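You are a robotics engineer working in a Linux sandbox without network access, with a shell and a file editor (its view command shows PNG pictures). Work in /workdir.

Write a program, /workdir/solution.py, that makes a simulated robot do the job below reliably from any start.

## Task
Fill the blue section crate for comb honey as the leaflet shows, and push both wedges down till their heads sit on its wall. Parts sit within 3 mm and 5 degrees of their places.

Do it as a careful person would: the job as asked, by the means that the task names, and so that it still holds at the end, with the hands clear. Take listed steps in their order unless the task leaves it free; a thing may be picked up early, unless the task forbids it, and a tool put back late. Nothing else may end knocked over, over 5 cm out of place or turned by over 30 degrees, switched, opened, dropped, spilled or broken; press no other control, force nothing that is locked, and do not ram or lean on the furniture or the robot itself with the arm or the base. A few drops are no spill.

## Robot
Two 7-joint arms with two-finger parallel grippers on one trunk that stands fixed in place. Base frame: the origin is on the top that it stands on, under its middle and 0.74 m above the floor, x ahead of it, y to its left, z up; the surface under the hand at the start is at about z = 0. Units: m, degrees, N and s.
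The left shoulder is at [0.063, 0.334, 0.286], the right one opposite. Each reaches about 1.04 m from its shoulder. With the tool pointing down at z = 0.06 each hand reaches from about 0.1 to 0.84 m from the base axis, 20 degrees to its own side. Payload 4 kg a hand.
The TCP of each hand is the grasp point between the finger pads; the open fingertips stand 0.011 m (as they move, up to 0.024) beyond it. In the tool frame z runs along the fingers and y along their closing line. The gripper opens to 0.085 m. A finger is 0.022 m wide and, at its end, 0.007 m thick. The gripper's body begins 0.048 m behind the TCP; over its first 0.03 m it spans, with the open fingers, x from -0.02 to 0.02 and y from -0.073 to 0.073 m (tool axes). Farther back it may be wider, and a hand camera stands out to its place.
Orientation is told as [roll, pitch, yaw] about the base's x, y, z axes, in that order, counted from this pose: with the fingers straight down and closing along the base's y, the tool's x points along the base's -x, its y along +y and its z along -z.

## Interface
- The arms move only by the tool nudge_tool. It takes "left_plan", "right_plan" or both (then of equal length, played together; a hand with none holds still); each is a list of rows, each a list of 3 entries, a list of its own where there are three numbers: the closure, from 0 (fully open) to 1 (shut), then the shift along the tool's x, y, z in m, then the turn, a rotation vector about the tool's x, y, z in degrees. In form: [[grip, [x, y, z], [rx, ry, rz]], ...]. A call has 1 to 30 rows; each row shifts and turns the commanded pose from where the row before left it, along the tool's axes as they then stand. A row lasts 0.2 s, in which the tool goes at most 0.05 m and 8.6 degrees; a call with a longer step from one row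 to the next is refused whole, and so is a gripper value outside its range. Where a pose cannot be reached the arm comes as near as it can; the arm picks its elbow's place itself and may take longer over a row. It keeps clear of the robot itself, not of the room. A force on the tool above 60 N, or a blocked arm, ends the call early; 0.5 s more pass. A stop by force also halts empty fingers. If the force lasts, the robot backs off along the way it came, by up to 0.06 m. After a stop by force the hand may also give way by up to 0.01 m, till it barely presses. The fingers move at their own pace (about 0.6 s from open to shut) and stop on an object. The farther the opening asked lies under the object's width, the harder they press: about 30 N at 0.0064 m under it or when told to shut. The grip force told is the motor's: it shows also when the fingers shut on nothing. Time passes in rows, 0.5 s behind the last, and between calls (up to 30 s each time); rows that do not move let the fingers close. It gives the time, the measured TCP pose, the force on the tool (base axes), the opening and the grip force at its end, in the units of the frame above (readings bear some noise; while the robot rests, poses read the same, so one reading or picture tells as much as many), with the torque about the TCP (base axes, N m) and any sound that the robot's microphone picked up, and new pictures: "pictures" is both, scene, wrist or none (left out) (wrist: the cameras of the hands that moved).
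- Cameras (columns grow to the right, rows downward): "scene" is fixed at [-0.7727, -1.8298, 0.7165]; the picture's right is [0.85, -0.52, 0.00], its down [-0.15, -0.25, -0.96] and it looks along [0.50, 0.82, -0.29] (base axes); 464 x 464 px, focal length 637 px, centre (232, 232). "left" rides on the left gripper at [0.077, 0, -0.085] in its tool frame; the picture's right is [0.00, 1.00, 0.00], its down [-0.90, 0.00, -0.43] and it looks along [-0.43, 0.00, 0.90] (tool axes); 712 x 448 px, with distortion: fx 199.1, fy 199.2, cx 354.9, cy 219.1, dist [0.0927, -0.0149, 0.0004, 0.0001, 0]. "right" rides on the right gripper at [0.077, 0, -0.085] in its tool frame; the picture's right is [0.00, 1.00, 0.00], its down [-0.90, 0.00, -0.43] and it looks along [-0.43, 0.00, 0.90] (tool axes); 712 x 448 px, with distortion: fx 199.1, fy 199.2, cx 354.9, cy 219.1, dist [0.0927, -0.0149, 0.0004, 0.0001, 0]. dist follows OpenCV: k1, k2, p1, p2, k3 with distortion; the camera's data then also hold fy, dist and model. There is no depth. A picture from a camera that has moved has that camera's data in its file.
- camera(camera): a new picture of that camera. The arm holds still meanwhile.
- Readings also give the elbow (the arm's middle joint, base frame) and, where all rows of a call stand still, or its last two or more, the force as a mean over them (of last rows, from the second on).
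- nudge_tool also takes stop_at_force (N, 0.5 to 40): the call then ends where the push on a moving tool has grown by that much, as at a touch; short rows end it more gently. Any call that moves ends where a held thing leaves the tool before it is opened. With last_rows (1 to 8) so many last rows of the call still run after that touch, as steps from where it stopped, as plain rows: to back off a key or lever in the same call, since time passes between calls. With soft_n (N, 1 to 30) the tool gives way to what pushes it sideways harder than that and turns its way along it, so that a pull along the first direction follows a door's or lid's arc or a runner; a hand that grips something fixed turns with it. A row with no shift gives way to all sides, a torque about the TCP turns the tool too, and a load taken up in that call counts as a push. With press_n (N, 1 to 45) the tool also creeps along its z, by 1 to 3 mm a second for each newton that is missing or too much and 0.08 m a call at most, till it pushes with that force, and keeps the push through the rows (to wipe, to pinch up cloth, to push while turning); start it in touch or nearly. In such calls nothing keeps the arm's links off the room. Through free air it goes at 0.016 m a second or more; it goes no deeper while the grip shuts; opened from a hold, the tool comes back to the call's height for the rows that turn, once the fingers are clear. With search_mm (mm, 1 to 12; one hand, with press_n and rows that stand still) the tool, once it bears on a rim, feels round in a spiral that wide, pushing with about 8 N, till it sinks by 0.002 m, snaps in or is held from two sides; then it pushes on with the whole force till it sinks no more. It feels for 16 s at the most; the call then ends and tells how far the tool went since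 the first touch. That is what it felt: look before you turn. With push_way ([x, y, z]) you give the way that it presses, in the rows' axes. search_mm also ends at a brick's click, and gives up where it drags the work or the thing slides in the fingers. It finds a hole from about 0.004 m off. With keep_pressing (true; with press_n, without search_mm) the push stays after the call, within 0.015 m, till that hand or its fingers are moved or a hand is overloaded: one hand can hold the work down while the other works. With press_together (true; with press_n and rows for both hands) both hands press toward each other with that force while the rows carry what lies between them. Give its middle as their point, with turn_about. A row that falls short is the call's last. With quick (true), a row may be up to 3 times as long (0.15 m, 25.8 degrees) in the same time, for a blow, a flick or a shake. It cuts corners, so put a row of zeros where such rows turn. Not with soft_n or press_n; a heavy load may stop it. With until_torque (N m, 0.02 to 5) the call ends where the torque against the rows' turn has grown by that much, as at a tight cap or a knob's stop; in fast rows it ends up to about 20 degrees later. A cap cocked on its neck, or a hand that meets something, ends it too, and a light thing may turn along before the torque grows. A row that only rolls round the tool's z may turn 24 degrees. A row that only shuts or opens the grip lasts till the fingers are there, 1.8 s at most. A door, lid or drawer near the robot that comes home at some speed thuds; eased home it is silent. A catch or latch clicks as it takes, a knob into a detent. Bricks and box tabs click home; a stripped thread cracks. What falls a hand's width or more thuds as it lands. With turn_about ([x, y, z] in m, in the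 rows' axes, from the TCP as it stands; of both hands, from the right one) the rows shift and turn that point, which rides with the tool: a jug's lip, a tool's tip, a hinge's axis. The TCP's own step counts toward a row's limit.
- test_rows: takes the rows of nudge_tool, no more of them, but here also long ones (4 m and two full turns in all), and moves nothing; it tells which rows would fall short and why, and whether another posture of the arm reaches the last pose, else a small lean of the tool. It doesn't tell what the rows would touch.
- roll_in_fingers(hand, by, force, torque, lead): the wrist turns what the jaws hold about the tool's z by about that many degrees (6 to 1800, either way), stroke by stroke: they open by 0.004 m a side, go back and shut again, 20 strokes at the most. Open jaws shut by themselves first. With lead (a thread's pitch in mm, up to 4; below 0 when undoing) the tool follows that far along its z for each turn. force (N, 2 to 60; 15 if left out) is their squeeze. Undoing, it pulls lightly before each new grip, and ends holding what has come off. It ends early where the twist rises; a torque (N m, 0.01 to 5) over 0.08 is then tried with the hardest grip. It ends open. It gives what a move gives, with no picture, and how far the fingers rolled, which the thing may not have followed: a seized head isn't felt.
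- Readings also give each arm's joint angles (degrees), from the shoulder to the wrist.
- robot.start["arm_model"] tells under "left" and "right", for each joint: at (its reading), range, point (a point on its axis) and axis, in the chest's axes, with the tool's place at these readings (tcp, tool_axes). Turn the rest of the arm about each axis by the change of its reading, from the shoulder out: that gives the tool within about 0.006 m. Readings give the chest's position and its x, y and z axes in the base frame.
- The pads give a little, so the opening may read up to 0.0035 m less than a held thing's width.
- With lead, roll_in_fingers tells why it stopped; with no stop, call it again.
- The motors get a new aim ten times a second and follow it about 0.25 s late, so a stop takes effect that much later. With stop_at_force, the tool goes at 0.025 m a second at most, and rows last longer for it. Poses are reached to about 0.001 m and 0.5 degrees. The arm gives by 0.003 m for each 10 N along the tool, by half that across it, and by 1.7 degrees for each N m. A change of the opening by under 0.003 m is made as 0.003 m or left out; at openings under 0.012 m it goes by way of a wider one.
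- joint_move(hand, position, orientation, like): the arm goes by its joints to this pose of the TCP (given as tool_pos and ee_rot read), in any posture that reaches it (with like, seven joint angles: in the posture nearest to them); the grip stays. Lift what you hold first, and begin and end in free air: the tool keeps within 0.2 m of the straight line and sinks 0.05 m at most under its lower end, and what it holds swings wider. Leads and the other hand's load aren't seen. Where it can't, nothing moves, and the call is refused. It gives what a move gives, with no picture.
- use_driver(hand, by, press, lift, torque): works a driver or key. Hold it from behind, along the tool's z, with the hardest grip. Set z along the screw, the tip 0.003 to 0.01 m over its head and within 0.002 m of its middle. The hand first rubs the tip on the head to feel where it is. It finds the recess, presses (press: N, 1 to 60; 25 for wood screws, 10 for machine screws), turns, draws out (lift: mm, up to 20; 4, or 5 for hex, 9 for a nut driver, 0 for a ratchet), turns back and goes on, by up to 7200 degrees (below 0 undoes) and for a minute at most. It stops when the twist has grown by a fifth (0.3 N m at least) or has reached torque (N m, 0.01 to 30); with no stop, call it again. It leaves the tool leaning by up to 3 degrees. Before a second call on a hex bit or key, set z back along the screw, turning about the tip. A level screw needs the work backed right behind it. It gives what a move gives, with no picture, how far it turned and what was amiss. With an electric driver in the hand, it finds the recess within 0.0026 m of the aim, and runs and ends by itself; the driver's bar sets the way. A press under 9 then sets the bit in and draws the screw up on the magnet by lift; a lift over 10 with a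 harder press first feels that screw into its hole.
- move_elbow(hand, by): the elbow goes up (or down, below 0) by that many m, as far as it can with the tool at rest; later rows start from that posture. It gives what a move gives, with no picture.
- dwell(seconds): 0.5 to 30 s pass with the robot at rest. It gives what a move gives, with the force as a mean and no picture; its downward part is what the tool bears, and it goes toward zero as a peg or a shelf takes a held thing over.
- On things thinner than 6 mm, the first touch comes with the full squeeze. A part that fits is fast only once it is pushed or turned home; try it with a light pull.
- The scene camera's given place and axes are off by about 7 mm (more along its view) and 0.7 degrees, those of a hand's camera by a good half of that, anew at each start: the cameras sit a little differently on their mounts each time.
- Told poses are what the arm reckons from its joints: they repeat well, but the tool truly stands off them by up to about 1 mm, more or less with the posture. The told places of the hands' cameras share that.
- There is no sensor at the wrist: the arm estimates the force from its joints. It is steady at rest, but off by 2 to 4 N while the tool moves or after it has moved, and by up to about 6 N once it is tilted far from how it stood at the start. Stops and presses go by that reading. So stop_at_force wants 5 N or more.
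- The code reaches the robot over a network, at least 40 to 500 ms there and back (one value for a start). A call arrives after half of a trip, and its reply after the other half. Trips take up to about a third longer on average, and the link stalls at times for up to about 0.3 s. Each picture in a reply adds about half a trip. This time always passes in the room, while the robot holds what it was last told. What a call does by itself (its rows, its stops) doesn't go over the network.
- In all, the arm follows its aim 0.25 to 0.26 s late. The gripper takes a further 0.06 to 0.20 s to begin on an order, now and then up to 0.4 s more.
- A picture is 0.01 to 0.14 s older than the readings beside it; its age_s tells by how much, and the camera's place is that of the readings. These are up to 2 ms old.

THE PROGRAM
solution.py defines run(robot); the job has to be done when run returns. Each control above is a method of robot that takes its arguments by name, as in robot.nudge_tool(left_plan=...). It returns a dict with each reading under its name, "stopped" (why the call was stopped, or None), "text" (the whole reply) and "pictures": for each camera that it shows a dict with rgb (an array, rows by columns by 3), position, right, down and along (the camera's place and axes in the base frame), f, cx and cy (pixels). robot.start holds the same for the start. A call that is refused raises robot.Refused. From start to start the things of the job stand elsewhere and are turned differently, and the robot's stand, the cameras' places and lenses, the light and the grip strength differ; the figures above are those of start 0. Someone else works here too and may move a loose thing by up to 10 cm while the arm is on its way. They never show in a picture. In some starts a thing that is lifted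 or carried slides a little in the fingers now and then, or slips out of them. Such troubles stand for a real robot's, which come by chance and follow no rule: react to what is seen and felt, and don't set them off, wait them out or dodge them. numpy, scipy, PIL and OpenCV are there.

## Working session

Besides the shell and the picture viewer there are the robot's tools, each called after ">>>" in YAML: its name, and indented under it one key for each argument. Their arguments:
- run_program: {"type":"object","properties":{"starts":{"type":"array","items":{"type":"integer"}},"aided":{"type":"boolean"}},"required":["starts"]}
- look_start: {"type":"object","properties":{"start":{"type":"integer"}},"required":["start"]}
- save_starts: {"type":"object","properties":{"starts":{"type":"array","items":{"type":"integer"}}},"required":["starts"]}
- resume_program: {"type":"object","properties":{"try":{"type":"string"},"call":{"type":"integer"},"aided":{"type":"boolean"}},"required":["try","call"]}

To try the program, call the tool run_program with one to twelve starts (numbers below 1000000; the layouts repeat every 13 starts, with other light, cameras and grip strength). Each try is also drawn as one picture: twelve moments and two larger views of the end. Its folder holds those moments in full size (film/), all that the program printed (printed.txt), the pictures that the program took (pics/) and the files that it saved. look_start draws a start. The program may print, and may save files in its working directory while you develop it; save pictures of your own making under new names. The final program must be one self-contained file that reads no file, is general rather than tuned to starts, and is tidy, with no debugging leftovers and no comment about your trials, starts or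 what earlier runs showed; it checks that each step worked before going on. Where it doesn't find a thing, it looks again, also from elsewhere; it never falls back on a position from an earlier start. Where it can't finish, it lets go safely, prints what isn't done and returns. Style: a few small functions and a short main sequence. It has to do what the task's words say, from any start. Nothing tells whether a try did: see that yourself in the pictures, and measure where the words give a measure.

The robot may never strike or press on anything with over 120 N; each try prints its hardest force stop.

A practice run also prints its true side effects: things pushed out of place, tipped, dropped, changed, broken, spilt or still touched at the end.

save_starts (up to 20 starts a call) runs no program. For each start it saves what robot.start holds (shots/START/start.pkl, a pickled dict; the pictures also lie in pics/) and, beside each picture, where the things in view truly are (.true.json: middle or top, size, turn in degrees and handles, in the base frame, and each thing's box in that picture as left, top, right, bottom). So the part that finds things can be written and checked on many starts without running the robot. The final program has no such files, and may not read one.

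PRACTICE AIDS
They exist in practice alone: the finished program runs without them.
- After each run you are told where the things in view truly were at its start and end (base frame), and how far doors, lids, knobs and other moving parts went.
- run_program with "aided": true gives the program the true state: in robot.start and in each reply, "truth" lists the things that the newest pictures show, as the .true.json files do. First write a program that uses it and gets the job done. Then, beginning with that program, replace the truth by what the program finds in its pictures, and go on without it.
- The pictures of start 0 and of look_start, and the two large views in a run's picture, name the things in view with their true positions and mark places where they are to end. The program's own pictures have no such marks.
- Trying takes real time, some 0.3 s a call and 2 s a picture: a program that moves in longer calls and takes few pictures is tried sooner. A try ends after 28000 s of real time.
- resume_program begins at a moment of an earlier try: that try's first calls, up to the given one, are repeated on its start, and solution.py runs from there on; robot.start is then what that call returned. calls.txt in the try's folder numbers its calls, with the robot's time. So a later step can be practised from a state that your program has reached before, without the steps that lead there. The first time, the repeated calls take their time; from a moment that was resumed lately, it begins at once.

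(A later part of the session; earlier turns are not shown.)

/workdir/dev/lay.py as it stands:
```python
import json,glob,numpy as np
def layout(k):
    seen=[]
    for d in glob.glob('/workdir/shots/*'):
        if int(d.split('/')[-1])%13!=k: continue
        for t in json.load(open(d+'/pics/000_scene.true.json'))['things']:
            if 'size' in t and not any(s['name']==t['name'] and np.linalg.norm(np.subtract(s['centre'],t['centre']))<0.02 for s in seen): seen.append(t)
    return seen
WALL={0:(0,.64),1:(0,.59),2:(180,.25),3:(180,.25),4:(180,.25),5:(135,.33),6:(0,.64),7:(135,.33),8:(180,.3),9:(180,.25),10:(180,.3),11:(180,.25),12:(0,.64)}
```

```bash
cd /workdir && cat dev/hooks.py dev/moves.py; cat runs/022_start301/printed.txt | head -50; ls runs/022_start301 | head -20
```

```text
# ================================================================ dev hooks
import pickle as _pk, time as _tm, sys as _sys
np.set_printoptions(precision=3, suppress=True, linewidth=200, legacy='1.25')
_N=[0]; _T0=_tm.time(); _LAST={'t':0,'calls':0}; _LOG=open('log.txt','w')
def log(*a): print(f"[{_LAST['t']:.0f}]",*a,file=_LOG,flush=True)
def _md(v): return ' '.join(f'{x:.1f}' for x in np.r_[v[:3]*1000,np.degrees(v[3:])])
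def _wrap(owner,name):
    def deco(f):
        if owner is None: old=globals()[name]; globals()[name]=lambda *a,**k:f(old,*a,**k)
        else: old=getattr(owner,name); setattr(owner,name,lambda *a,**k:f(old,*a,**k))
    return deco
@_wrap(Cell,'view')
def _(old,self,name,picture):
    v=old(self,name,picture); v.n=_N[0]; _N[0]+=1; _LAST['cell']=self
    arms={h:dict(tool=a.tool,joints=a.joints,opening=a.opening,mount=a.camera.mount,cast=a.camera.cast,load=a.load and (a.load.kind,a.load.pose)) for h,a in self.arms.items()}
    _pk.dump(dict(name=name,picture=picture,arms=arms,things=[(t.kind,t.pose,[(c.kind,c.pose) for c in t.contents]) for t in self.things],bench=hasattr(self,'bench') and (self.bench.frame,self.bench.stations,self.bench.feet),truth=_LAST.get('truth'),t=_LAST['t']),open(f'v{v.n:03d}.pkl','wb'))
    return v
@_wrap(Cell,'look')
def _(old,self,*arm):
    class R:
        def __getattr__(s,n): return getattr(robot,n)
        def camera(s,**k):
            r=robot.camera(**k); _LAST['truth']=r.get('truth'); return r
    robot=self.robot; self.robot=R()
    try: return old(self,*arm)
    finally: self.robot=robot
@_wrap(Arm,'read')
def _(old,self,reply):
    old(self,reply); _LAST['t']=reply['time']
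    if reply['stopped']: log('  STOP',self.hand,reply['stopped'],'tool',self.tool[:3,3],'F',self.force,'w',self.opening)
    for l in reply['text'].split('\n'):
        if any(k in l for k in('sound','thud','click','short','slip','left the')): log('  TEXT',l[:200])
@_wrap(Cell,'travel')
def _(old,self,arm,goal):
    old(self,arm,goal); log('  travel',arm.hand,goal.round(),'off',(arm.joints-goal).round())
@_wrap(Arm,'swing')
def _(old,self,j):
    old(self,j)
    if norm(links(self.hand,self.joints)[0]-links(self.hand,j)[0])[0]>0.03: log('  SWING OFF',self.hand,j.round(),(self.joints-j).round())
@_wrap(Arm,'feel')
def _(old,self,goal,*a,**k):
    r=old(self,goal,*a,**k); log('  feel',r,'off',_md(between(goal[-1],self.tool)),'F',self.force); return r
@_wrap(Arm,'grip')
def _(old,self,w):
    old(self,w); log(f'  grip {w*1000:.1f} -> {self.opening*1000:.1f} {self.squeeze}N')
@_wrap(None,'examine')
def _(old,views,slacks,*a,**k):
    before={t:t.pose for t in slacks}; r=old(views,slacks,*a,**k); cell=_LAST['cell']
    if len(views)<=2:
        crate=next((t for t in slacks if t.kind=='crate'),None)
        log(f'  v{views[0].n}{"+"*(len(views)-1)}',' | '.join(f"{t.kind[:3]} {s:.2f} "+(f"at {_md(between(crate.pose,t.pose@pose(yaw=180*((inv(crate.pose)@t.pose)[0,0]<0))))} " if crate and t is not crate else '')+(f"moved {_md(between(before[t],t.pose))}" if len(slacks)==1 or (len(slacks)==2 and t is not crate) else '') for t,s in zip(slacks,r)))
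    return r
@_wrap(None,'plan_next')
def _(old,*a,**k):
    p=old(*a,**k)
    if not p.hand: log('PLAN none',p.part.kind,p.part.middle); return p
    log('PLAN',p.place.name,p.place.pose[:3,3],f'w{p.grasp.width*1000:.0f}',p.hand,f'effort {p.effort:.1f} part',p.part.pose[:3,3],'grasp',p.grasp.pose[:3,3],'z',p.grasp.pose[:3,2],'x',p.grasp.pose[:3,0],'real',round(_tm.time()-_T0),'cpu',round(_tm.process_time()),'MB',__import__('resource').getrusage(0).ru_maxrss//1000); return p
@_wrap(None,'seated')
def _(old,cell,views,place,lim):
    r=old(cell,views,place,lim); log('SEATED' if r else 'UNSEATED',place.kind,_md(between(place.pose,place.part.pose))); return r
@_wrap(None,'take_stock')
def _(old,cell):
    log('STOCK'); old(cell); log('  stock:',' | '.join(f'{t.kind} {t.pose[:3,3]} {np.degrees(np.arctan2(t.pose[1,0],t.pose[0,0])):.0f}'+(f' TILT {np.degrees(np.arccos(t.pose[2,2])):.0f}' if t.pose[2,2]<0.999 else '') for t in cell.things))
@_wrap(Trouble,'__init__')
def _(old,self,*a):
    old(self,*a); log('TROUBLE',*a)
@_wrap(None,'misfit')
def _(old,cell,eyes,goal):
    r=old(cell,eyes,goal); log(f'  misfit {r*1000:.1f}:',_md(between(cell.crate.pose@goal@pose(yaw=180*(goal[0,0]<0)),eyes[0].held().pose@pose(yaw=180*(goal[0,0]<0))))); return r
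@_wrap(None,'find_fallen')
def _(old,views,kind,*a):
    t=old(views,kind,*a); log('FALLEN',kind,f'v{views[-1].n}',t and f'{t.middle} up {t.pose[2,:3]} low {t.points[:,2].min():.4f}'); return t
@_wrap(None,'plan_touch')
def _(old,cell,spot,*a):
    r=old(cell,spot,*a)
    if a and r: log('PLAN drag',spot[:3,3],a[0],r[0],'z',r[2][:3,2])
    return r

# ---- dev: wrong beliefs stand for moved things; start numbers from 1000 on practise the drag
import os as _os, re as _re
def _mode(robot):
    return int(abs(robot.start['left_tool_pos'][0]+robot.start['right_tool_pos'][1])*1e5)
_MV={}
@_wrap(None,'plan_next')
def _(old,cell):
    k=sum(bool(p.part) for p in cell.places); rnd=_MV['rnd']
    if k in _MV['at']:
        what=_MV['at'].pop(k); kind=next(p.kind for p in cell.places if not p.part)
        for _ in range(200):
            if what=='crate': group=[cell.crate]
            elif kind=='section': group=[[t for t in cell.things if t.kind=='section'][0]]
            elif kind=='wedge': group=[t for t in cell.things if t.kind.startswith('wedge')]
            else: group=[t for t in cell.things if t.kind in('separator','follower','board rack')]
            c=group[0].pose[:3,3]*(1,1,0); d=pose(yaw=rnd.uniform(0,360))[:3,0]*rnd.uniform(0.015,0.1)
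            M=pose(*c+d)@pose(yaw=rnd.uniform(-15,15))@pose(*-c)
            pts=np.vstack([apply(M,t.points) for t in group]); pts=pts[pts[:,2]>0.02]
            room=Room(cell.bench,[t for t in cell.things if t not in group],None)
            if room.gap(pts).min()>0.015 and min(norm((pts-s)[:,:2]).min() for s in (*SHOULDER.values(),0))>0.09 and cell.bench.depth(pts).max()<0.67:
                for t in group: t.pose=M@t.pose
                log('MOVED',[t.kind for t in group],d); break
    return old(cell)
_run=run
def run(robot):
    rnd=np.random.default_rng(_mode(robot)); ks=rnd.permutation(8)
    _MV.update(rnd=rnd,at={ks[0]:'crate',ks[1]:'part',ks[2]:'part'})
    m=_re.search(r'start(\d+)',_os.getcwd()); print(_os.getcwd())
    if not (int(m.group(1))>=1000 if m else _mode(robot)%3==0): return _run(robot)
    _MV['at']={}; cell=Cell(robot,[leaflet_steps()[-1]]); take_stock(cell)
    part=next(t for t in cell.things if t.kind=='wedge'); arm=None
    plan=plan_next(cell); part=plan.part; pick(cell,plan); arm=cell.arms[plan.hand]
    for stop in stops(cell,part):
        T=raised(pose(*(cell.crate.pose@stop.pose)[:2,3])@pose(*-part.pose[:3,3])@part.pose,0.11)@plan.grasp.pose
        e,j=passage(cell.room(arm.hand),arm.hand,np.array([T,raised(T,-0.1)]),0.03)
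        if e<3: break
    cell.travel(arm,j); arm.move(raised(arm.aim,-0.1)); arm.dropped=arm.held(); arm.load=None; arm.grip(0.05); arm.move(raised(arm.aim,0.12)); take_stock(cell)
    for kind in ('wedge','wedge','section','wedge'):
        try:
            part=min((t for t in cell.things if t.kind==kind),key=lambda t:t.pose[2,2]); a=part.middle; drag(cell,part)
            print('dragged',kind,a,'->',min((t.middle for t in cell.things if t.kind==kind),key=lambda m:norm(m-part.middle)),'expected',part.middle)
        except Trouble as t: print('Trouble',t); free_hands(cell)
/workdir/runs/022_start301
Trouble: the section isn't where it was
Trouble: the grip missed the wedge
Trouble: out of place: a section of the back row
Trouble: out of place: a section of the back row
Trouble: out of place: a section of the back row
Not done: seating all parts and the wedges
calls.txt
film
film.png
log.txt
pics
printed.txt
solution.py
v000.pkl
v001.pkl
v002.pkl
v003.pkl
v004.pkl
v005.pkl
v006.pkl
v007.pkl
v008.pkl
v009.pkl
v010.pkl
v011.pkl
v012.pkl
```

```bash
cd /workdir && grep -nE "PLAN|MOVED|TROUBLE|SEATED|STOCK|stock" runs/022_start301/log.txt | cut -c1-260
```

```text
1:[0] STOCK
15:[72]   stock: crate [0.215 0.462 0.   ] 91 | section [ 0.196  0.23  -0.   ] 89 | section [ 0.35   0.272 -0.   ] 133 | section [ 0.344  0.485 -0.   ] 73 | section [ 0.054  0.167 -0.   ] 151 | separator [0.178 0.804 0.01 ] 86 | follower [0.128 0.807 0.01 ] 86
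16:[72] PLAN the separator [0.    0.011 0.013] w3 left effort 5.6 part [0.178 0.804 0.01 ] grasp [0.064 0.    0.072] z [-0.174  0.    -0.985] x [ 0.985 -0.    -0.174] real 99 cpu 12 MB 319
75:[144] SEATED separator 0.5 0.0 0.4 -0.0 0.0 -0.0
76:[144] PLAN a section of the back row [-0.054  0.037  0.005] w48 left effort 8.6 part [ 0.054  0.167 -0.   ] grasp [-0.053  0.     0.11 ] z [ 0.5    0.    -0.866] x [-0.866  0.    -0.5  ] real 233 cpu 33 MB 319
136:[247] SEATED section -0.3 -0.2 -0.4 -0.2 -0.0 0.3
137:[247] MOVED ['section'] [0.02 0.03 0.  ]
138:[247] PLAN a section of the back row [0.054 0.037 0.005] w48 left effort 3.0 part [ 0.344  0.485 -0.   ] grasp [0.029 0.    0.109] z [-0.174  0.    -0.985] x [-0.985  0.     0.174] real 399 cpu 47 MB 319
198:[335] SEATED section 0.5 -0.1 -0.2 0.2 -0.0 0.1
199:[335] MOVED ['crate'] [0.019 0.04  0.   ]
200:[335] PLAN a section of the front row [-0.054 -0.015  0.005] w48 right effort 5.6 part [ 0.216  0.26  -0.   ] grasp [-0.01  0.    0.11] z [ 0.5    0.    -0.866] x [ 0.866 -0.     0.5  ] real 535 cpu 57 MB 319
211:[358] TROUBLE the section isn't where it was
214:[362] STOCK
225:[427]   stock: section [ 0.196  0.231 -0.   ] 89 | section [ 0.351  0.272 -0.   ] 133 | follower [0.128 0.807 0.009] 86 | wedge rack [ 0.371  0.684 -0.   ] 86 | wedge [0.366 0.649 0.009] 86 | wedge [0.371 0.719 0.009] 87 | board rack [ 0.153  0.806 -0.001]
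226:[427] PLAN a section of the front row [-0.054 -0.015  0.005] w48 right effort 5.8 part [ 0.196  0.231 -0.   ] grasp [-0.032  0.     0.109] z [ 0.342  0.    -0.94 ] x [ 0.94  -0.     0.342] real 637 cpu 71 MB 431
292:[510] SEATED section -0.6 -1.1 -0.5 -0.0 0.1 -0.3
293:[510] PLAN a section of the front row [ 0.054 -0.015  0.005] w48 left effort 3.3 part [ 0.351  0.272 -0.   ] grasp [0.    0.    0.107] z [ 0.  0. -1.] x [-1.  0.  0.] real 736 cpu 78 MB 431
353:[594] SEATED section 0.4 -1.0 -0.7 0.3 -0.1 -0.3
354:[594] PLAN the follower [ 0.    -0.044  0.005] w10 left effort 2.8 part [0.128 0.807 0.009] grasp [0.004 0.    0.136] z [-0.174  0.    -0.985] x [ 0.985 -0.    -0.174] real 834 cpu 83 MB 431
414:[676] SEATED follower -0.4 -0.5 -0.2 0.1 0.0 -0.3
415:[676] PLAN a wedge [-0.065 -0.06   0.023] w24 left effort 2.4 part [0.366 0.649 0.009] grasp [-0.    -0.004  0.081] z [ 0.     0.174 -0.985] x [-0.    -0.985 -0.174] real 949 cpu 89 MB 431
479:[746] SEATED wedge 0.3 0.6 -0.4 0.2 0.0 0.1
480:[746] MOVED ['wedge rack', 'wedge'] [-0.04   0.015  0.   ]
481:[746] PLAN a wedge [ 0.065 -0.06   0.023] w24 left effort 0.3 part [0.326 0.734 0.009] grasp [0.   0.   0.08] z [ 0.  0. -1.] x [0. 1. 0.] real 1051 cpu 95 MB 431
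502:[774] TROUBLE the grip missed the wedge
505:[784] STOCK
516:[847]   stock: board rack [0.153 0.806 0.   ] 86 | crate [0.216 0.462 0.   ] 91 | wedge rack [0.37  0.684 0.001] 86 | wedge [0.371 0.719 0.01 ] 87
517:[847] PLAN a wedge [ 0.065 -0.06   0.023] w24 left effort 0.3 part [0.371 0.719 0.01 ] grasp [0.   0.   0.08] z [ 0.  0. -1.] x [-0. -1.  0.] real 1137 cpu 99 MB 487
562:[906] SEATED wedge -0.8 -0.1 -0.6 0.1 0.2 -0.1
581:[967] UNSEATED section -0.3 -0.2 -0.4 -0.2 -0.0 0.3
582:[967] SEATED section 0.6 -1.0 -0.2 0.2 0.1 -0.0
583:[967] SEATED section 1.3 0.3 -0.1 0.2 0.1 -0.0
584:[967] SEATED section -0.2 -0.3 -0.6 0.1 0.1 -0.2
585:[967] SEATED follower -0.4 -0.4 -0.3 0.1 0.2 -0.1
586:[967] SEATED wedge 0.1 0.6 -0.1 0.1 0.1 -0.1
587:[967] SEATED wedge -0.7 0.2 -0.4 0.1 0.1 0.2
588:[967] TROUBLE out of place: a section of the back row
593:[977] STOCK
604:[1034]   stock: board rack [0.153 0.806 0.   ] 86 | crate [0.216 0.462 0.001] 91 | wedge rack [0.371 0.684 0.001] 86
623:[1085] UNSEATED section -0.3 -0.2 -0.4 -0.2 -0.0 0.3
624:[1085] SEATED section 0.5 -0.8 -0.5 0.1 0.0 0.1
625:[1085] SEATED section 0.8 0.2 -0.5 0.0 0.1 -0.1
626:[1085] SEATED section -0.2 -0.3 -0.7 0.1 -0.0 -0.0
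627:[1085] SEATED follower -0.4 -0.3 -0.2 0.0 0.1 -0.0
628:[1085] SEATED wedge 0.3 0.6 0.0 0.0 0.0 0.0
629:[1085] SEATED wedge -0.7 0.3 -0.5 0.0 0.0 -0.0
630:[1085] TROUBLE out of place: a section of the back row
635:[1095] STOCK
646:[1152]   stock: board rack [ 0.153  0.807 -0.001] 86 | crate [0.216 0.462 0.   ] 91 | wedge rack [ 0.37   0.684 -0.001] 86
665:[1202] UNSEATED section -0.3 -0.2 -0.4 -0.2 -0.0 0.3
666:[1202] SEATED section 0.4 -0.8 -0.5 0.1 0.1 0.1
667:[1202] SEATED section 1.3 0.4 -0.2 0.0 0.1 0.1
668:[1202] SEATED section -0.3 -0.1 -0.7 0.1 0.0 -0.2
669:[1202] SEATED follower -0.5 -0.2 -0.1 0.0 0.1 -0.1
670:[1202] SEATED wedge 0.2 0.8 -0.0 0.1 0.1 0.1
671:[1202] SEATED wedge -0.7 0.5 -0.4 0.0 0.1 -0.1
672:[1202] TROUBLE out of place: a section of the back row
```

```bash
cd /workdir && cat src/a_geometry.py src/b_parts.py
```

```text
"""Fills the section crate as its leaflet shows: separator, back row, front row, follower, wedges."""
from contextlib import suppress
from dataclasses import dataclass, replace
from functools import cached_property, lru_cache
from itertools import islice, permutations, product

import cv2
import numpy as np
from scipy import ndimage
from scipy.linalg import block_diag
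from scipy.spatial.transform import Rotation

MM = 0.001
HANDS = ("left", "right")
UP = np.array([0.0, 0.0, 1.0])
DOWN = np.diag([-1.0, 1.0, -1.0, 1.0])
inv = np.linalg.inv


class Trouble(Exception):
    """A step did not work."""


# ---------------------------------------------------------------- geometry

def pose(x=0.0, y=0.0, z=0.0, roll=0.0, pitch=0.0, yaw=0.0):
    T = np.eye(4)
    T[:3, :3] = Rotation.from_euler("xyz", [roll, pitch, yaw], degrees=True).as_matrix()
    T[:3, 3] = x, y, z
    return T


def twist(v):
    """The pose made of a shift v[:3] and a rotation vector v[3:]."""
    T = np.eye(4)
    T[:3, :3] = cv2.Rodrigues(np.array(v[3:], float))[0]
    T[:3, 3] = v[:3]
    return T


def between(A, B):
    """Shift and rotation vector from pose A to pose B, in A's axes."""
    D = inv(A) @ B
    return np.r_[D[:3, 3], Rotation.from_matrix(D[:3, :3]).as_rotvec()]


def apart(A, B):
    """Distance and angle in degrees between two poses."""
    v = between(A, B)
    return np.array([norm(v[:3]), np.degrees(norm(v[3:]))])


def apply(T, points):
    return points @ np.swapaxes(T[..., :3, :3], -1, -2) + T[..., None, :3, 3]


def raised(T, height):
    return pose(z=height) @ T


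def aligned(T, direction, pivot):
    """T, turned about a point till its axis that is nearest to the direction lies along it."""
    axes = np.c_[T[:3, :3], -T[:3, :3]]
    return pose(*pivot) @ twist(np.r_[0, 0, 0, np.cross(axes[:, (direction @ axes).argmax()], direction)]) @ pose(*-pivot) @ T


def norm(v):
    return np.linalg.norm(v, axis=-1)


def unit(v):
    return v / np.maximum(norm(v), 1e-12)[..., None]


def rod_distance(points, a, b, radius):
    along = b - a
    t = np.clip(((points - a) * along).sum(-1) / (along * along).sum(-1), 0, 1)
    return norm(points - a - t[..., None] * along) - radius


def block(x, y, z, top_x=None, top_y=None):
    """The corners of a box from three ranges in mm; its top may span other ranges than its foot."""
    levels = (z[0], x, y), (z[1], top_x or x, top_y or y)
    return np.array([[a, b, c] for c, xs, ys in levels for a in xs for b in ys]) * MM


def mirrored(blocks, axis):
    return blocks + [b * (1 - 2 * np.eye(3)[axis]) for b in blocks]


class Solid:
    """A union of blocks."""

    def __init__(self, blocks):
        self.corners = np.array(blocks)
        a, b, c = (self.corners[:, i] for i in ([0, 4, 0, 2, 0, 1], [1, 5, 1, 3, 2, 3], [2, 6, 4, 6, 4, 5]))
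        normals = unit(np.cross(b - a, c - a))
        normals *= np.sign((normals * (a - self.corners.mean(1, keepdims=True))).sum(-1))[..., None]
        self.planes = np.dstack([normals, -(normals * a).sum(-1)]).swapaxes(0, 1).reshape(-1, 4).astype(np.float32)
        self.low, self.high = self.corners.min((0, 1)), self.corners.max((0, 1))
        self.middle, self.radius = (self.low + self.high) / 2, norm(self.high - self.low) / 2

    def heights(self, points):
        """How far points lie outside the faces, by face, block and point."""
        heights = self.planes[:, :3] @ points.reshape(-1, 3).T.astype(np.float32) + self.planes[:, 3:]
        return heights.reshape(6, len(self.corners), -1)

    def distance(self, points):
        """Distance of points from the nearest block's outermost face; below 0 inside."""
        return self.heights(points).max(0).min(0).reshape(points.shape[:-1])

    def blocks_way(self, eye, points):
        """Whether the straight way from the eye to each point leads through the solid."""
        outside = self.heights(eye)
        rate = self.heights(points) - outside
        cross, inward = -outside / (rate + 1e-12), rate < 0
        return ((cross * inward).max(0).clip(0) < np.where(inward, 1, cross).min(0).clip(None, 1)).any(0)

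    @lru_cache
    def edges(self, step):
        """Points on the blocks' edges and the edges' directions."""
        points, directions = [], []
        for corners, i, bit in product(self.corners, range(8), (1, 2, 4)):
            if not i & bit:
                along = corners[i + bit] - corners[i]
                count = int(norm(along) / step) + 1
                points += [corners[i] + k * along for k in (np.arange(count) + 0.5) / count]
                directions += [unit(along)] * count
        return np.array(points), np.array(directions)

    @lru_cache
    def creases(self, step):
        """The edge points at which the solid's surface bends, with their directions."""
        points, directions = self.edges(step)
        u, v = (np.eye(3)[(np.abs(directions).argmax(1) + k) % 3] * 0.3 * MM for k in (1, 2))
        filled = sum(self.distance(points + a * u + b * v) < 0 for a, b in product((-1, 1), repeat=2))
        return points[filled % 2 == 1], directions[filled % 2 == 1]

    @lru_cache
    def surface(self, step):
        """Points spread over the faces and corners."""
        points = []
        for c in self.corners:
            shares = [np.linspace(0, 1, int(norm(c[bit] - c[0]) / step) + 2) for bit in (4, 2, 1)]
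            k = np.array([k for k in product(*shares) if 0 in k or 1 in k])
            points.append(np.einsum("ni,nj,nk->nijk", *np.stack([1 - k.T, k.T], -1)).reshape(-1, 8) @ c)
        points = np.vstack(points)
        return points[self.distance(points) > -0.1 * MM]

# ---------------------------------------------------------------- the parts
# Each has its origin in the middle of its foot, x along its length and z up.

PARTS = ("separator", "section", "follower", "wedge")
SHAPES = {
    "crate": Solid(
        mirrored([block((-114, 114), (61.5, 66.5), (0, 75))], 1)
        + [block((-94, 94), y, (0, 5)) for y in ((-61.5, -36.3), (-27.4, 7.3), (16, 48.1), (57, 61.5))]
        + [block((-14.5, 14.5), (-61.5, 61.5), (0, 5))]
        + mirrored([block((109, 114), (-61.5, 9.1), (0, 75)), block((109, 114), (12.8, 61.5), (0, 75)),
                    block((109, 114), (9.1, 12.8), (0, 25)), block((94, 109), (-61.5, 61.5), (0, 5)),
                    block((46, 52), (-61.5, -56.5), (30, 75)), block((78, 84), (-61.5, -56.5), (30, 75))], 0)),
    "section": Solid(
        [block((-54, 54), (-24, 24), z) for z in ((0, 3), (105, 108))] + [block((-51, 51), (-0.5, 0.5), (3, 105))]
        + mirrored([block((51, 54), (-24, 24), (3, 105))], 0)),
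    "separator": Solid(
        [block((-108, 108), (-1.5, 1.5), (0, 11.5))]
        + [block(x, (-1.5, 1.5), (11.5, 74)) for x in ((-118, -94), (-14, 14), (94, 118))]
        + [block(x, (-1.5, 1.5), z) for x in ((-94, -14), (14, 94)) for z in ((11.5, 18), (22, 34), (38, 50), (54, 74))]),
    "follower": Solid([block((-108, 108), (-5, 5), (0, 85)), block((-30, 30), (-5, 5), (85, 135), top_x=(-24, 24))]),
    "wedge": Solid([block((-12, 12), (-2, 3), (0, 52), top_y=(-2, 10)), block((-12, 12), (-10, 10), (52, 82))]),
    "wedge rack": Solid([block((-65, 65), (-30, 30), (0, 10))] + mirrored([block((15, 55), (-15, 15), (10, 60))], 0)),
    "board rack": Solid([block((-80, 80), (-50, 50), (0, 10))] + mirrored(
        [block((42, 58), (y, y + 6), (10, 42)) for y in (-33.5, -22.5, 13, 31)], 0)),
    "open pads": Solid(mirrored([block((-11, 11), (42.6, 49), (-26.4, 10))], 1)),
}


def turned(kind, **angles):
    """A turn about a part's middle."""
    return pose(*SHAPES[kind].middle) @ pose(**angles) @ pose(*-SHAPES[kind].middle)


@lru_cache
def symmetries(kind):
    """The turns that leave a part as it is, or of a wedge its head."""
    return [turned(kind, pitch=pitch, yaw=yaw) for pitch in ((0, 90, 180, 270) if kind == "section" else (0,)) for yaw in (0, 180)]


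@lru_cache
def shape_with(kind, contents):
    return Solid(np.vstack([SHAPES[kind].corners] + [apply(part.pose, part.shape.corners) for part in contents]))


@dataclass(eq=False)
class Thing:
    """A thing and where it is. Its contents are things given in its own axes."""
    kind: str
    pose: np.ndarray
    contents: tuple = ()

    @property
    def shape(self):
        return shape_with(self.kind, self.contents) if self.contents else SHAPES[self.kind]

    @property
    def middle(self):
        return apply(self.pose, self.shape.middle[None])[0]

    @property
    def points(self):
        return apply(self.pose, self.shape.edges(0.015)[0])

    def levelled(self):
        """The thing, set level if it nearly is."""
        level = aligned(self.pose, UP, self.middle)
        return replace(self, pose=level if apart(level, self.pose)[1] < 2 else self.pose)

    def top_up(self):
        """The thing, with that of its like sides as its top that faces up the most."""
        return replace(self, pose=max((self.pose @ turn for turn in symmetries(self.kind)[::2]), key=lambda T: T[2, 2]))


BENCH_WIDTH, LEAFLET_HEIGHT, LEAFLET_FEET = 0.70, 0.27, (0.13, 0.31)
CHART_STEP, CHART_REACH = 0.005, 1.5


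@dataclass
class Bench:
    """The bench, in axes whose x runs out from the wall behind it, and how far out leaflets may stand along that wall."""
    frame: np.ndarray
    stations: tuple = (0,)
    feet: tuple = LEAFLET_FEET[1:]
    bare: np.ndarray = None

    def clearance(self, points):
        """How far the bare bench reaches round the spots under these points."""
        return ndimage.map_coordinates(self.bare, (apply(inv(self.frame), points)[:, :2] + (0, CHART_REACH)).T / CHART_STEP, order=0)

    def depth(self, points):
        return (points - self.frame[:3, 3]) @ self.frame[:3, 0]

    def gap(self, points):
        """Distance of points from the bench and from the leaflets, which stand like tents."""
        depth, along, z = np.moveaxis(apply(inv(self.frame), points), -1, 0)
        return np.minimum(z, np.maximum(z - LEAFLET_HEIGHT, 0.94 * (depth - np.interp(along, self.stations, self.feet)) + 0.34 * z))
```

```bash
cd /workdir && sed -n 562,590p runs/022_start301/log.txt | cut -c1-220; cat dev/lib.py; cat dev/show.py; ls runs/022_start301/v*.pkl | wc -l
```

```text
[906] SEATED wedge -0.8 -0.1 -0.6 0.1 0.2 -0.1
[919]   travel right [-90.  -1.  -0. 102.  -0.  80.  -0.] off [19. -1. 18.  0.  1.  0. -0.]
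[920]   grip 0.0 -> 0.0 29.0N
[922]   travel left [-18.  -4.  -0. 130.  -0.  53.  47.] off [ 0. -0.  0. -0.  0.  0. -0.]
[923]   v155 cra 0.76 moved 0.0 0.5 0.5 -0.2 0.0 0.1
[923]   v155 cra 0.76 moved -0.0 0.6 0.3 -0.2 0.0 0.1
[926]   feel True off 0.5 -0.3 0.9 0.2 -0.1 -0.1 F [-0.6 -0.2  0.8]
[930]   feel True off 1.3 -0.8 -6.9 0.1 0.2 0.3 F [-2.3 -2.1 18.2]
[933]   grip 0.0 -> 0.0 29.4N
[935]   travel left [-43.   5.   0. 121.  -0.  54.  72.] off [ 2. -0.  2.  0. -0. -0.  0.]
[936]   v156 cra 0.72 moved 0.2 -0.6 0.5 -0.2 -0.1 -0.0
[936]   v156 cra 0.72 moved 0.3 -0.7 0.3 -0.2 -0.1 -0.1
[939]   feel True off -0.5 0.1 -0.3 0.0 -0.0 -0.1 F [ 0.9 -0.1  0.1]
[943]   feel True off -0.2 -0.3 -6.3 0.1 -0.0 -0.1 F [-2.8 -1.9 19.1]
[950]   travel left [-30.   1.  -0. 111.   0.  68.   0.] off [-1.  0. -0. -0. -0.  0.  0.]
[953]   travel left [-60.   1.   0. 111.  -0.  68.   0.] off [15. -1. 15.  1. -0. -0.  1.]
[958]   travel left [ -0.   1.   0. 111.   0.  68.   0.] off [-13.   1. -14.  -0.   1.   0.  -1.]
[963]   travel left [-90.   1.  -0. 111.   0.  68.   0.] off [32. -1. 33.  1. -1.  0.  1.]
[967]   travel left [-90.  -1.  -0. 102.  -0.  80.   0.] off [ 6. -0.  6.  0. -0.  0.  0.]
[967] UNSEATED section -0.3 -0.2 -0.4 -0.2 -0.0 0.3
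[967] SEATED section 0.6 -1.0 -0.2 0.2 0.1 -0.0
[967] SEATED section 1.3 0.3 -0.1 0.2 0.1 -0.0
[967] SEATED section -0.2 -0.3 -0.6 0.1 0.1 -0.2
[967] SEATED follower -0.4 -0.4 -0.3 0.1 0.2 -0.1
[967] SEATED wedge 0.1 0.6 -0.1 0.1 0.1 -0.1
[967] SEATED wedge -0.7 0.2 -0.4 0.1 0.1 0.2
[967] TROUBLE out of place: a section of the back row
[972]   grip 5.0 -> 6.1 0.1N
[974]   feel True off -0.1 -0.3 -0.1 -0.0 -0.0 0.0 F [-0.7  1.  -0.5]
import glob,pickle,sys,json
sys.path.insert(0,'/workdir/dev')
for f in sorted(glob.glob('/workdir/src/*.py')): exec(compile(open(f).read(),f,'exec'))
from lay import layout,WALL
np.set_printoptions(precision=3,suppress=True,linewidth=200)
from types import SimpleNamespace as NS
K={'section crate':'crate','honey section':'section','slotted separator':'separator','follower board':'follower','wedge':'wedge','wedge rack':'wedge rack','board rack':'board rack'}
def true_things(s):
    return [Thing(K[t['name']],pose(t['centre'][0],t['centre'][1],t['foot_top_z'][0],yaw=t['yaw'])) for t in layout(s%13) if K.get(t['name']) in SHAPES]
def load_run(run,which=None,told=False):
    """views of a run, rebuilt offline"""
    fs=sorted(glob.glob(f'/workdir/runs/{run}/v*.pkl')); cams={}; views=[]
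    for i,f in enumerate(fs):
        if i>2 and which is not None and i not in which: continue
        d=pickle.load(open(f,'rb')); n=d['name']
        if n not in cams: cams[n]=Camera(d['picture'],np.eye(4) if n=='scene' else d['arms'][n]['tool'])
        if which is not None and i not in which: continue
        c=NS(arms={h:NS(camera=cams.get(h),**a) for h,a in d['arms'].items()},scene_camera=cams.get('scene'))
        v=Cell.view(c,n,d['picture']); v.d=d; v.n=i; v.name=n
        if told and n!='scene': v.carrier=told_frame(d['picture'])@inv(cams[n].mount)
        views.append(v)
    return views
def draw(view,things,scale=2,others=(),box=None):
    im=cv2.resize(view.rgb[...,::-1].astype(np.uint8),None,fx=scale,fy=scale,interpolation=cv2.INTER_CUBIC)
    for t in things:
        tr=Trace(view,t,[*things,*others],2)
        if not tr.count: continue
        sure=tr.pull(np.zeros(12),0.5)[1]/tr.weight
        for p,s in zip((tr.pixels+0.5)*scale-0.5,sure): cv2.circle(im,tuple(int(round(x)) for x in p),0 if scale<3 else 1,(0,255,0) if s>0.5 else (255,0,255),-1)
    return im[::-1,::-1].copy() if view.camera.lens.size[0]>500 else im
def tile(ims,cols,out='/tmp/m.png'):
    H=max(i.shape[0] for i in ims);W=max(i.shape[1] for i in ims)
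    ims=[np.pad(i,((0,H-i.shape[0]),(0,W-i.shape[1]),(0,0))) for i in ims]
    while len(ims)%cols: ims.append(ims[0]*0)
    cv2.imwrite(out,np.vstack([np.hstack(ims[i:i+cols]) for i in range(0,len(ims),cols)]).astype(np.uint8))
def mmdeg(v): return np.r_[v[:3]*1000,np.degrees(v[3:])].round(2)
SURVEYS=sorted((g.split('/')[-1] for g in glob.glob('/workdir/runs/009_*')+glob.glob('/workdir/runs/010_*')),key=lambda r:int(r.split('start')[1])%13)
def start_of(run): return int(run.split('start')[1])
def load_view(run,n):
    """one view with the state it was taken in -> view, things, held"""
    import os
    run=glob.glob(f'/workdir/runs/{run}*')[0] if '/' not in run and not os.path.isdir(f'/workdir/runs/{run}') else f'/workdir/runs/{run}'
    d=pickle.load(open(f'{run}/v{n:03d}.pkl','rb')); name=d['name']; a=d['arms'][name]
    cam=Camera(d['picture'],a['tool']); cam.mount=a['mount']; cam.cast=a.get('cast',cam.cast)
    c=NS(arms={h:NS(camera=cam,**x) for h,x in d['arms'].items()})
    v=Cell.view(c,name,d['picture']); v.d=d; v.n=n; v.name=name
    things=[Thing(t[0],t[1],tuple(Thing(*c) for c in t[2]) if len(t)>2 else ()) for t in d['things']]
    return v,things,a['load'] and Thing(a['load'][0],a['tool']@a['load'][1])
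SHAPES['junk']=Solid([block((-1,1),(-1,1),(0,1))])
# show.py scale cols run:n ...   (state as before the look)
exec(open('/workdir/dev/lib.py').read())
ims=[]
for a in sys.argv[3:]:
    run,ns=a.split(':')
    for n in ns.split(','):
        v,th,held=load_view(run,int(n)); k=float(sys.argv[1])
        im=draw(v,th+([held] if held else []),k); im=im[:,int(130*k):-int(130*k)].copy(); cv2.putText(im,f'{run}:{n}',(3,14),0,0.5,(255,255,255),1); ims.append(im)
tile(ims,int(sys.argv[2]))
191
```

```bash
cd /workdir && cat src/d_pictures.py src/c_arms.py
```

```text
# ---------------------------------------------------------------- pictures

BENCH_SHADE = (-0.09, -0.19, 4.7)


def ramp(x, low, high):
    return np.clip((x - low) / (high - low), 0, 1)


def shades(rgb):
    """For each pixel the logarithms of red over green, of blue over green and of its brightness."""
    r, g, b = np.log(cv2.GaussianBlur(rgb, (0, 0), 0.7) + 6).transpose(2, 0, 1)
    return np.dstack([r - g, b - g, np.maximum(r, g)])


def colour_maps(rgb, cast):
    """How much each pixel looks like each material, from 0 to 1."""
    u, v, light = (shades(rgb) - cast).astype(np.float32).transpose(2, 0, 1)
    lit = ramp(light + v.clip(0), 3.2, 3.6)
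    bright = ramp(light, min(5.05, 5.47 - cast[2]), min(5.35, 5.54 - cast[2]))
    pale = bright * ramp(u, -0.14, -0.08) * ramp(u, 0.24, 0.16) * ramp(v, -0.45, -0.35)
    return {"greenish": ramp(u, 0.04, 0) * ramp(u, -0.36, -0.28) * ramp(v, -0.03, -0.08) * ramp(v, -0.42, -0.34) * ramp(light, 5.45, 5.35) * lit,
            "bench": ramp(np.abs(u - BENCH_SHADE[0]), 0.08, 0.06) * ramp(np.abs(v - BENCH_SHADE[1]), 0.08, 0.06) * (1 - bright) * lit,
            "wood": ramp(u, 0.12, 0.2) * ramp(u, 0.5, 0.42) * ramp(v, -0.3, -0.42) * lit,
            "floor": ramp(u, 0.05, 0.1) * ramp(u, 0.34, 0.28) * ramp(v, -0.32, -0.26) * ramp(light, 5.2, 5.0) * lit,
            "blue": ramp(u, -0.1, -0.25) * ramp(v, 0.08, 0.22),
            "pale": pale,
            "cream": np.maximum(pale, ramp(u + 0.1 * bright, 0.01, 0.07) * ramp(u + 0.2 * v, 0.25, 0.17) * ramp(v, -0.08, -0.15) * lit),
            "green": ramp(u, -0.1, -0.25) * ramp(v, -0.36, -0.48),
            "orange": ramp(u, 0.36, 0.48) * ramp(v, -0.25, -0.38),
            "brown": ramp(u + 0.12 * bright, 0.18, 0.26) * ramp(v - 0.08 * bright, -0.25, -0.36)}


class Lens:
    """A camera's projection."""

    def __init__(self, picture):
        self.focal = np.array([picture["f"], picture.get("fy", picture["f"])])
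        self.centre = np.array([picture["cx"], picture["cy"]]) - 0.5
        self.distortion = np.array(picture.get("dist", np.zeros(5)), float)
        self.size = picture["rgb"].shape[1::-1]
        coarse = np.stack(np.meshgrid(*(np.arange(1.5, n, 4) for n in self.size)), -1)
        flat = cv2.undistortPoints(((coarse - self.centre) / self.focal).reshape(-1, 1, 2), np.eye(3), self.distortion)
        self.rays = unit(np.dstack([flat.reshape(coarse.shape), np.ones(coarse.shape[:2])]))

    def pixels(self, local):
        """Pixels of points given in the camera's axes; far off the picture where they are not in front."""
        x, y = np.moveaxis(local[..., :2] / np.maximum(local[..., 2:], 1e-4), -1, 0)
        k1, k2, p1, p2 = self.distortion[:4]
        r = x * x + y * y
        gain = 1 + k1 * r + k2 * r * r
        bent = np.stack([x * gain + 2 * p1 * x * y + p2 * (r + 2 * x * x), y * gain + 2 * p2 * x * y + p1 * (r + 2 * y * y)], -1)
        return np.where((r < 4.5)[..., None], bent * self.focal + self.centre, -1000)


def told_frame(picture):
    frame = np.eye(4)
    frame[:3] = np.array([picture[k] for k in ("right", "down", "along", "position")]).T
    frame[:3, :3] = Rotation.from_matrix(frame[:3, :3]).as_matrix()
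    return frame


class Camera:
    """A camera, its colour cast, and where it sits: in its hand's tool axes, or in the room."""

    def __init__(self, picture, carrier):
        self.lens, self.cast, self.mount = Lens(picture), np.zeros(3), inv(carrier) @ told_frame(picture)


class View:
    """A picture, where it was taken from, and which of its pixels the robot doesn't cover."""

    def __init__(self, camera, rgb, carrier, rods=(), own_hand=None, other_hands=()):
        self.camera, self.lens, self.carrier, self.other_hands = camera, camera.lens, carrier, list(other_hands)
        self.rgb = rgb.astype(np.float32)
        rays = self.lens.rays.reshape(-1, 3)
        covered = own_hand.blocks_way(camera.mount[:3, 3], apply(camera.mount, rays)) if own_hand else np.zeros(len(rays), bool)
        for a, b, radius in rods:
            balls = apply(inv(self.frame), np.linspace(a, b, int(2 * norm(np.subtract(a, b)) / radius) + 2))
            along = (rays @ balls.T).clip(0)
            covered |= (norm(balls) ** 2 - along ** 2 < radius ** 2).any(1)
        free = cv2.erode((~covered).reshape(self.lens.rays.shape[:2]).astype(np.float32), np.ones((3, 3)))
        self.free = cv2.resize(free, self.lens.size)

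    @property
    def frame(self):
        return self.carrier @ self.camera.mount

    @cached_property
    def maps(self):
        return {name: np.uint8(255 * share * self.free) for name, share in colour_maps(self.rgb, self.camera.cast).items()}

    def project(self, points):
        return self.lens.pixels(apply(inv(self.frame), points))

    def shows(self, material, points):
        """How much the picture looks like a material at a two-dimensional array of points."""
        return sample(self.maps[material], self.project(points)) / np.float32(255)


def sample(image, pixels):
    """Picture values at a two-dimensional array of pixels; 0 outside."""
    return cv2.remap(image, pixels.astype(np.float32), None, cv2.INTER_LINEAR)


def plane(z, step, centre=(0.3, 0.0), half=(0.7, 1.1)):
    x, y = (np.arange(c - h, c + h, step) for c, h in zip(centre, half))
    return np.stack(np.broadcast_arrays(x[:, None], y[None, :], z), -1)


def find_bench(views):
    """The bench, as the strip of its colour with the wooden wall behind it and the floor before it."""
    grid = plane(0.0, 0.012)
    seen = {name: np.max([view.shows(name, grid) for view in views], 0) > 0.7 for name in ("greenish", "wood", "floor")}
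    bench = ndimage.binary_opening(seen["greenish"], np.ones((2, 2)))
    cells = [grid[mask][:, :2] for mask in (bench, seen["wood"] & ~bench, seen["floor"] & ~bench)]
    in_room = np.array([v.frame[:2, 3] for v in views] + [s[:2] for s in SHOULDER.values()])
    leeway = [0.05] * len(views) + [0.085] * len(SHOULDER)
    bins, width, wide, narrow = np.arange(-1.6, 1.6, 0.005), round(BENCH_WIDTH / 0.005), 40, 6
    front = np.arange(wide, len(bins) - width - wide)
    back, best = front + width, []
    for angle in np.radians(np.arange(0, 360, 1.0)):
        normal = np.array([np.cos(angle), np.sin(angle)])
        b, w, f = (np.r_[0, np.cumsum(np.histogram(c @ normal, bins)[0])] for c in cells)
        edge = b - w - f
        sharp = sum(s * (edge[i + narrow] - 2 * edge[i] + edge[i - narrow]) for s, i in ((1, front), (-1, back)))
        sides = w[back + wide] - w[back] + f[front] - f[front - wide] - f[back + wide] + f[back]
        score = (2 * (b[back] - b[front]) + 4 * sharp + sides) * (bins[back] > (in_room @ normal + leeway).max())
        best.append((score.max(), np.degrees(angle), bins[back[score.argmax()]]))
    _, angle, distance = max(best)
    return Bench(pose(yaw=angle) @ pose(distance, yaw=180))


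def balance(camera, views, bench):
    """Takes a camera's colour cast from how the bench looks in its views."""
    strip, own = apply(bench.frame, plane(0.0, 0.01, (0.5, 0), (0.17, 1.2))), [view for view in views if view.camera is camera]
    seen = np.vstack([sample(shades(view.rgb), view.project(strip))[view.shows("greenish", strip) > 0.9] for view in own])
    camera.cast = np.median(np.vstack([seen, BENCH_SHADE]), 0) - BENCH_SHADE
    for view in own:
        del view.maps


def chart(bench, views, things):
    """Notes where the bench is bare. Leaflets stand neither there nor where a known thing does."""
    grid = plane(0.0, CHART_STEP, (BENCH_WIDTH / 2, 0), (BENCH_WIDTH / 2, CHART_REACH))
    cells, depth = apply(bench.frame, grid), grid[..., 0]
    free = ndimage.binary_opening(np.max([view.shows("bench", cells) for view in views], 0) > 0.7, np.ones((3, 3)))
    bench.bare = ndimage.distance_transform_edt(free) * CHART_STEP
    for thing in things:
        free |= thing.shape.distance(apply(inv(thing.pose), cells)) < 0.015
    for post in (*SHOULDER.values(), 0):
        free |= norm((cells - post)[..., :2]) < 0.065
    feet = np.where(free & (depth > LEAFLET_FEET[0] - MM), depth + CHART_STEP, np.inf).min(0).clip(*LEAFLET_FEET)
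    bench.stations, bench.feet = grid[0, :, 1], ndimage.maximum_filter1d(feet, 11)

# ---------------------------------------------------------------- the arms' shape and reach

SHOULDER = {"left": np.array([0.06, 0.33, 0.2857]), "right": np.array([0.06, -0.33, 0.2857])}
JOINT_SIGN = {"left": np.array([-1, 1, 1, 1, 1, 1, 1]), "right": np.array([1, 1, -1, 1, -1, 1, -1])}
UPPER_ARM, FOREARM, HAND_LENGTH, LINK_RADIUS = 0.4208, 0.3144, 0.3095, 0.047
JOINT_RANGE = np.array([[-175, -126, -175, 2, -175, -117, -175], [175, 126, 175, 145, 175, 117, 175]])
FLANGE = np.diag([-1.0, -1.0, 1.0])
FULL_OPENING = 0.085
MAST = [((0, 0, 0), (0, 0, 0.03), 0.05), ((0.025, 0, 0.085), (-0.09, 0, 0.085), 0.033),
        ((-0.005, 0, 0.1), (-0.14, 0, 0.76), 0.022), ((-0.14, -0.03, 0.85), (-0.14, 0.03, 0.85), 0.07)]


def fingertip(opening):
    """How far the fingertips stand beyond the TCP."""
    return np.interp(opening, [0, 0.024, 0.048, 0.06, 0.085], [0.024, 0.0235, 0.021, 0.019, 0.0115])


@lru_cache
def fingers(opening):
    """Pads, knuckles, links and palm in the tool's axes."""
    w, t = opening / 2 / MM, fingertip(opening) / MM
    bend = np.interp(opening, [0, 0.06, 0.085], [-62, -80, -88])
    finger = [block((-11, 11), (w, w + 6.5), (t - 38, t)), block((-8, 8), (w + 6.5, w + 13), (t - 38, t - 5)),
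              block((-14, 14), (w, w + 30), (t - 52, t - 39)),
              block((-14, 14), (50, 69), (bend - 7, t - 48), top_y=(w + 15, w + 31)),
              block((-19.5, 19.5), (6, 20), (-60, t - 38), top_y=(w, w + 13))]
    return Solid(mirrored(finger, 1) + [block((-20, 20), (-32, 32), (-80, -48)), block((-32, 32), (-42, 42), (-100, -72))])


WRIST = Solid([block((-34, 34), (-34, 34), (-190, -100)), block((62, 104), (-16, 16), (-114, -66)),
               block((34, 86), (-46, 46), (-178, -150)), block((-62, -34), (-18, 18), (-122, -84))])


def hand_points(opening, step=0.02):
    return np.vstack([fingers(round(opening, 3)).surface(step), WRIST.surface(max(2 * step, 0.015))])


def turn(axis, angles):
    return Rotation.from_rotvec(np.outer(angles, np.eye(3)["xyz".index(axis)])).as_matrix()


def links(hand, joints):
    """Elbows, wrists and tool poses for rows of joint angles."""
    a = np.radians(np.atleast_2d(joints) * JOINT_SIGN[hand]).T
    R = turn("z", a[0]) @ turn("y", a[1])
    elbow = SHOULDER[hand] + UPPER_ARM * R[:, :, 2]
    R = R @ turn("z", a[2]) @ turn("y", a[3])
    wrist = elbow + FOREARM * R[:, :, 2]
    R = R @ turn("z", a[4]) @ turn("y", a[5]) @ turn("z", a[6]) @ FLANGE
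    T = np.tile(np.eye(4), (len(R), 1, 1))
    T[:, :3, :3], T[:, :3, 3] = R, wrist + HAND_LENGTH * R[:, :, 2]
    return elbow, wrist, T


def posture(hand, tools, swivel=0.0):
    """Elbow-up joint angles for tool poses, NaN where they are out of reach."""
    tools = np.reshape(tools, (-1, 4, 4))
    reach = tools[:, :3, 3] - HAND_LENGTH * tools[:, :3, 2] - SHOULDER[hand]
    length = norm(reach)[:, None]
    along = reach / length
    side = np.cross([0, 0, 1], along)
    side /= norm(side)[:, None]
    out = np.cos(np.radians(swivel)) * np.cross(along, side) + np.sin(np.radians(swivel)) * side
    cos = (UPPER_ARM ** 2 + length ** 2 - FOREARM ** 2) / (2 * UPPER_ARM * length)
    reached, cos = cos[:, 0] < 1, np.minimum(cos, 1)
    upper = cos * along + np.sqrt(1 - cos ** 2) * out
    lean = np.where((upper * along)[:, :2].sum(1) < 0, -1, 1)
    a1, a2 = np.arctan2(lean * upper[:, 1], lean * upper[:, 0]), lean * np.arccos(np.clip(upper[:, 2], -1, 1))
    R = turn("z", a1) @ turn("y", a2)
    fore = np.einsum("nji,nj->ni", R, reach - UPPER_ARM * upper)
    a3, a4 = np.arctan2(fore[:, 1], fore[:, 0]), np.arctan2(norm(fore[:, :2]), fore[:, 2])
    M = np.swapaxes(R @ turn("z", a3) @ turn("y", a4), 1, 2) @ tools[:, :3, :3] @ FLANGE
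    a5, a6 = np.arctan2(M[:, 1, 2], M[:, 0, 2]), np.arccos(np.clip(M[:, 2, 2], -1, 1))
    joints = np.degrees(np.c_[a1, a2, a3, a4, a5, a6, np.arctan2(M[:, 2, 1], -M[:, 2, 0])]) * JOINT_SIGN[hand]
    return np.where(reached[:, None], joints, np.nan)


def joint_room(joints):
    """Degrees left to the nearest joint limit; a stretched elbow counts as one."""
    room = np.minimum(joints - JOINT_RANGE[0], JOINT_RANGE[1] - joints)
    room[..., 3] = np.minimum(room[..., 3], (joints[..., 3] - 10) / 2)
    return np.nan_to_num(room.min(-1), nan=-90)


def arm_rods(hand, joints):
    (elbow,), (wrist,), (T,) = links(hand, joints)
    a, b, c, d, e = apply(T, np.array([[0, 0, -0.08], [0, 0.04, -0.05], [0, -0.04, -0.05], [0.08, 0, -0.09], [0.06, 0, -0.16]]))
    return [(SHOULDER[hand], elbow, LINK_RADIUS), (elbow, wrist, LINK_RADIUS), (wrist, a, LINK_RADIUS),
            (b, c, 0.06), (d, e, 0.04)]


def other(hand):
    return HANDS[hand == "left"]


@dataclass
class Room:
    """What an arm has to keep clear of."""
    bench: Bench
    things: list
    other_arm: np.ndarray

    def robot_gap(self, hand, joints, points):
        """For each posture, the distance of arm, hand and load from the rest of the robot and the wall, and of the forearm from all."""
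        elbow, wrist, T = links(hand, joints)
        shoulder = SHOULDER[hand] + 0 * elbow
        k = np.linspace(0, 1, 7)[:, None, None]
        upper, fore, neck = (np.swapaxes(a + k * (b - a), 0, 1) for a, b in
                             ((shoulder + 0.3 * (elbow - shoulder), elbow), (elbow, wrist), (wrist, wrist + 0.13 * T[:, :3, 2])))
        cloud = np.concatenate([upper, fore, neck, apply(T, points)], 1)
        radius = np.where(np.arange(cloud.shape[1]) < 21, LINK_RADIUS, 0)
        foot = np.array([1, 1, 0])
        gap = self.bench.depth(cloud)
        far = SHOULDER[other(hand)]
        for a, b, r in MAST + arm_rods(other(hand), self.other_arm) + [(far * foot, far, LINK_RADIUS + 0.005)]:
            gap = np.minimum(gap, rod_distance(cloud, np.array(a), np.array(b), r))
        own = np.minimum(rod_distance(cloud[:, 14:], SHOULDER[hand] * foot, SHOULDER[hand], LINK_RADIUS + 0.005),
                         rod_distance(cloud[:, 14:], shoulder[:, None], elbow[:, None], LINK_RADIUS))
        gap[:, 14:] = np.minimum(gap[:, 14:], own)
        gap[:, 7:21] = np.minimum(gap[:, 7:21], self.gap(cloud[:, 7:21], 0.11))
        return (gap - radius).min(1)

    def gap(self, cloud, reach=0.04):
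        """Distance of points from the bench and from what stands there within some reach."""
        gap = self.bench.gap(cloud)
        for thing in self.things:
            local = apply(inv(thing.pose), cloud)
            near = (np.maximum(thing.shape.low - local, local - thing.shape.high) < reach).all(-1)
            gap[near] = np.minimum(gap[near], thing.shape.distance(local[near]))
        return gap

    def thing_gap(self, tools, points):
        """That distance for each tool pose, of points that ride on it."""
        return self.gap(apply(np.reshape(tools, (-1, 4, 4)), points)).min(1)
```

```bash
cd /workdir && OMP_NUM_THREADS=1 python dev/show.py 1.6 2 022_start301:157,158,159,160
```

```text
(no output)
```

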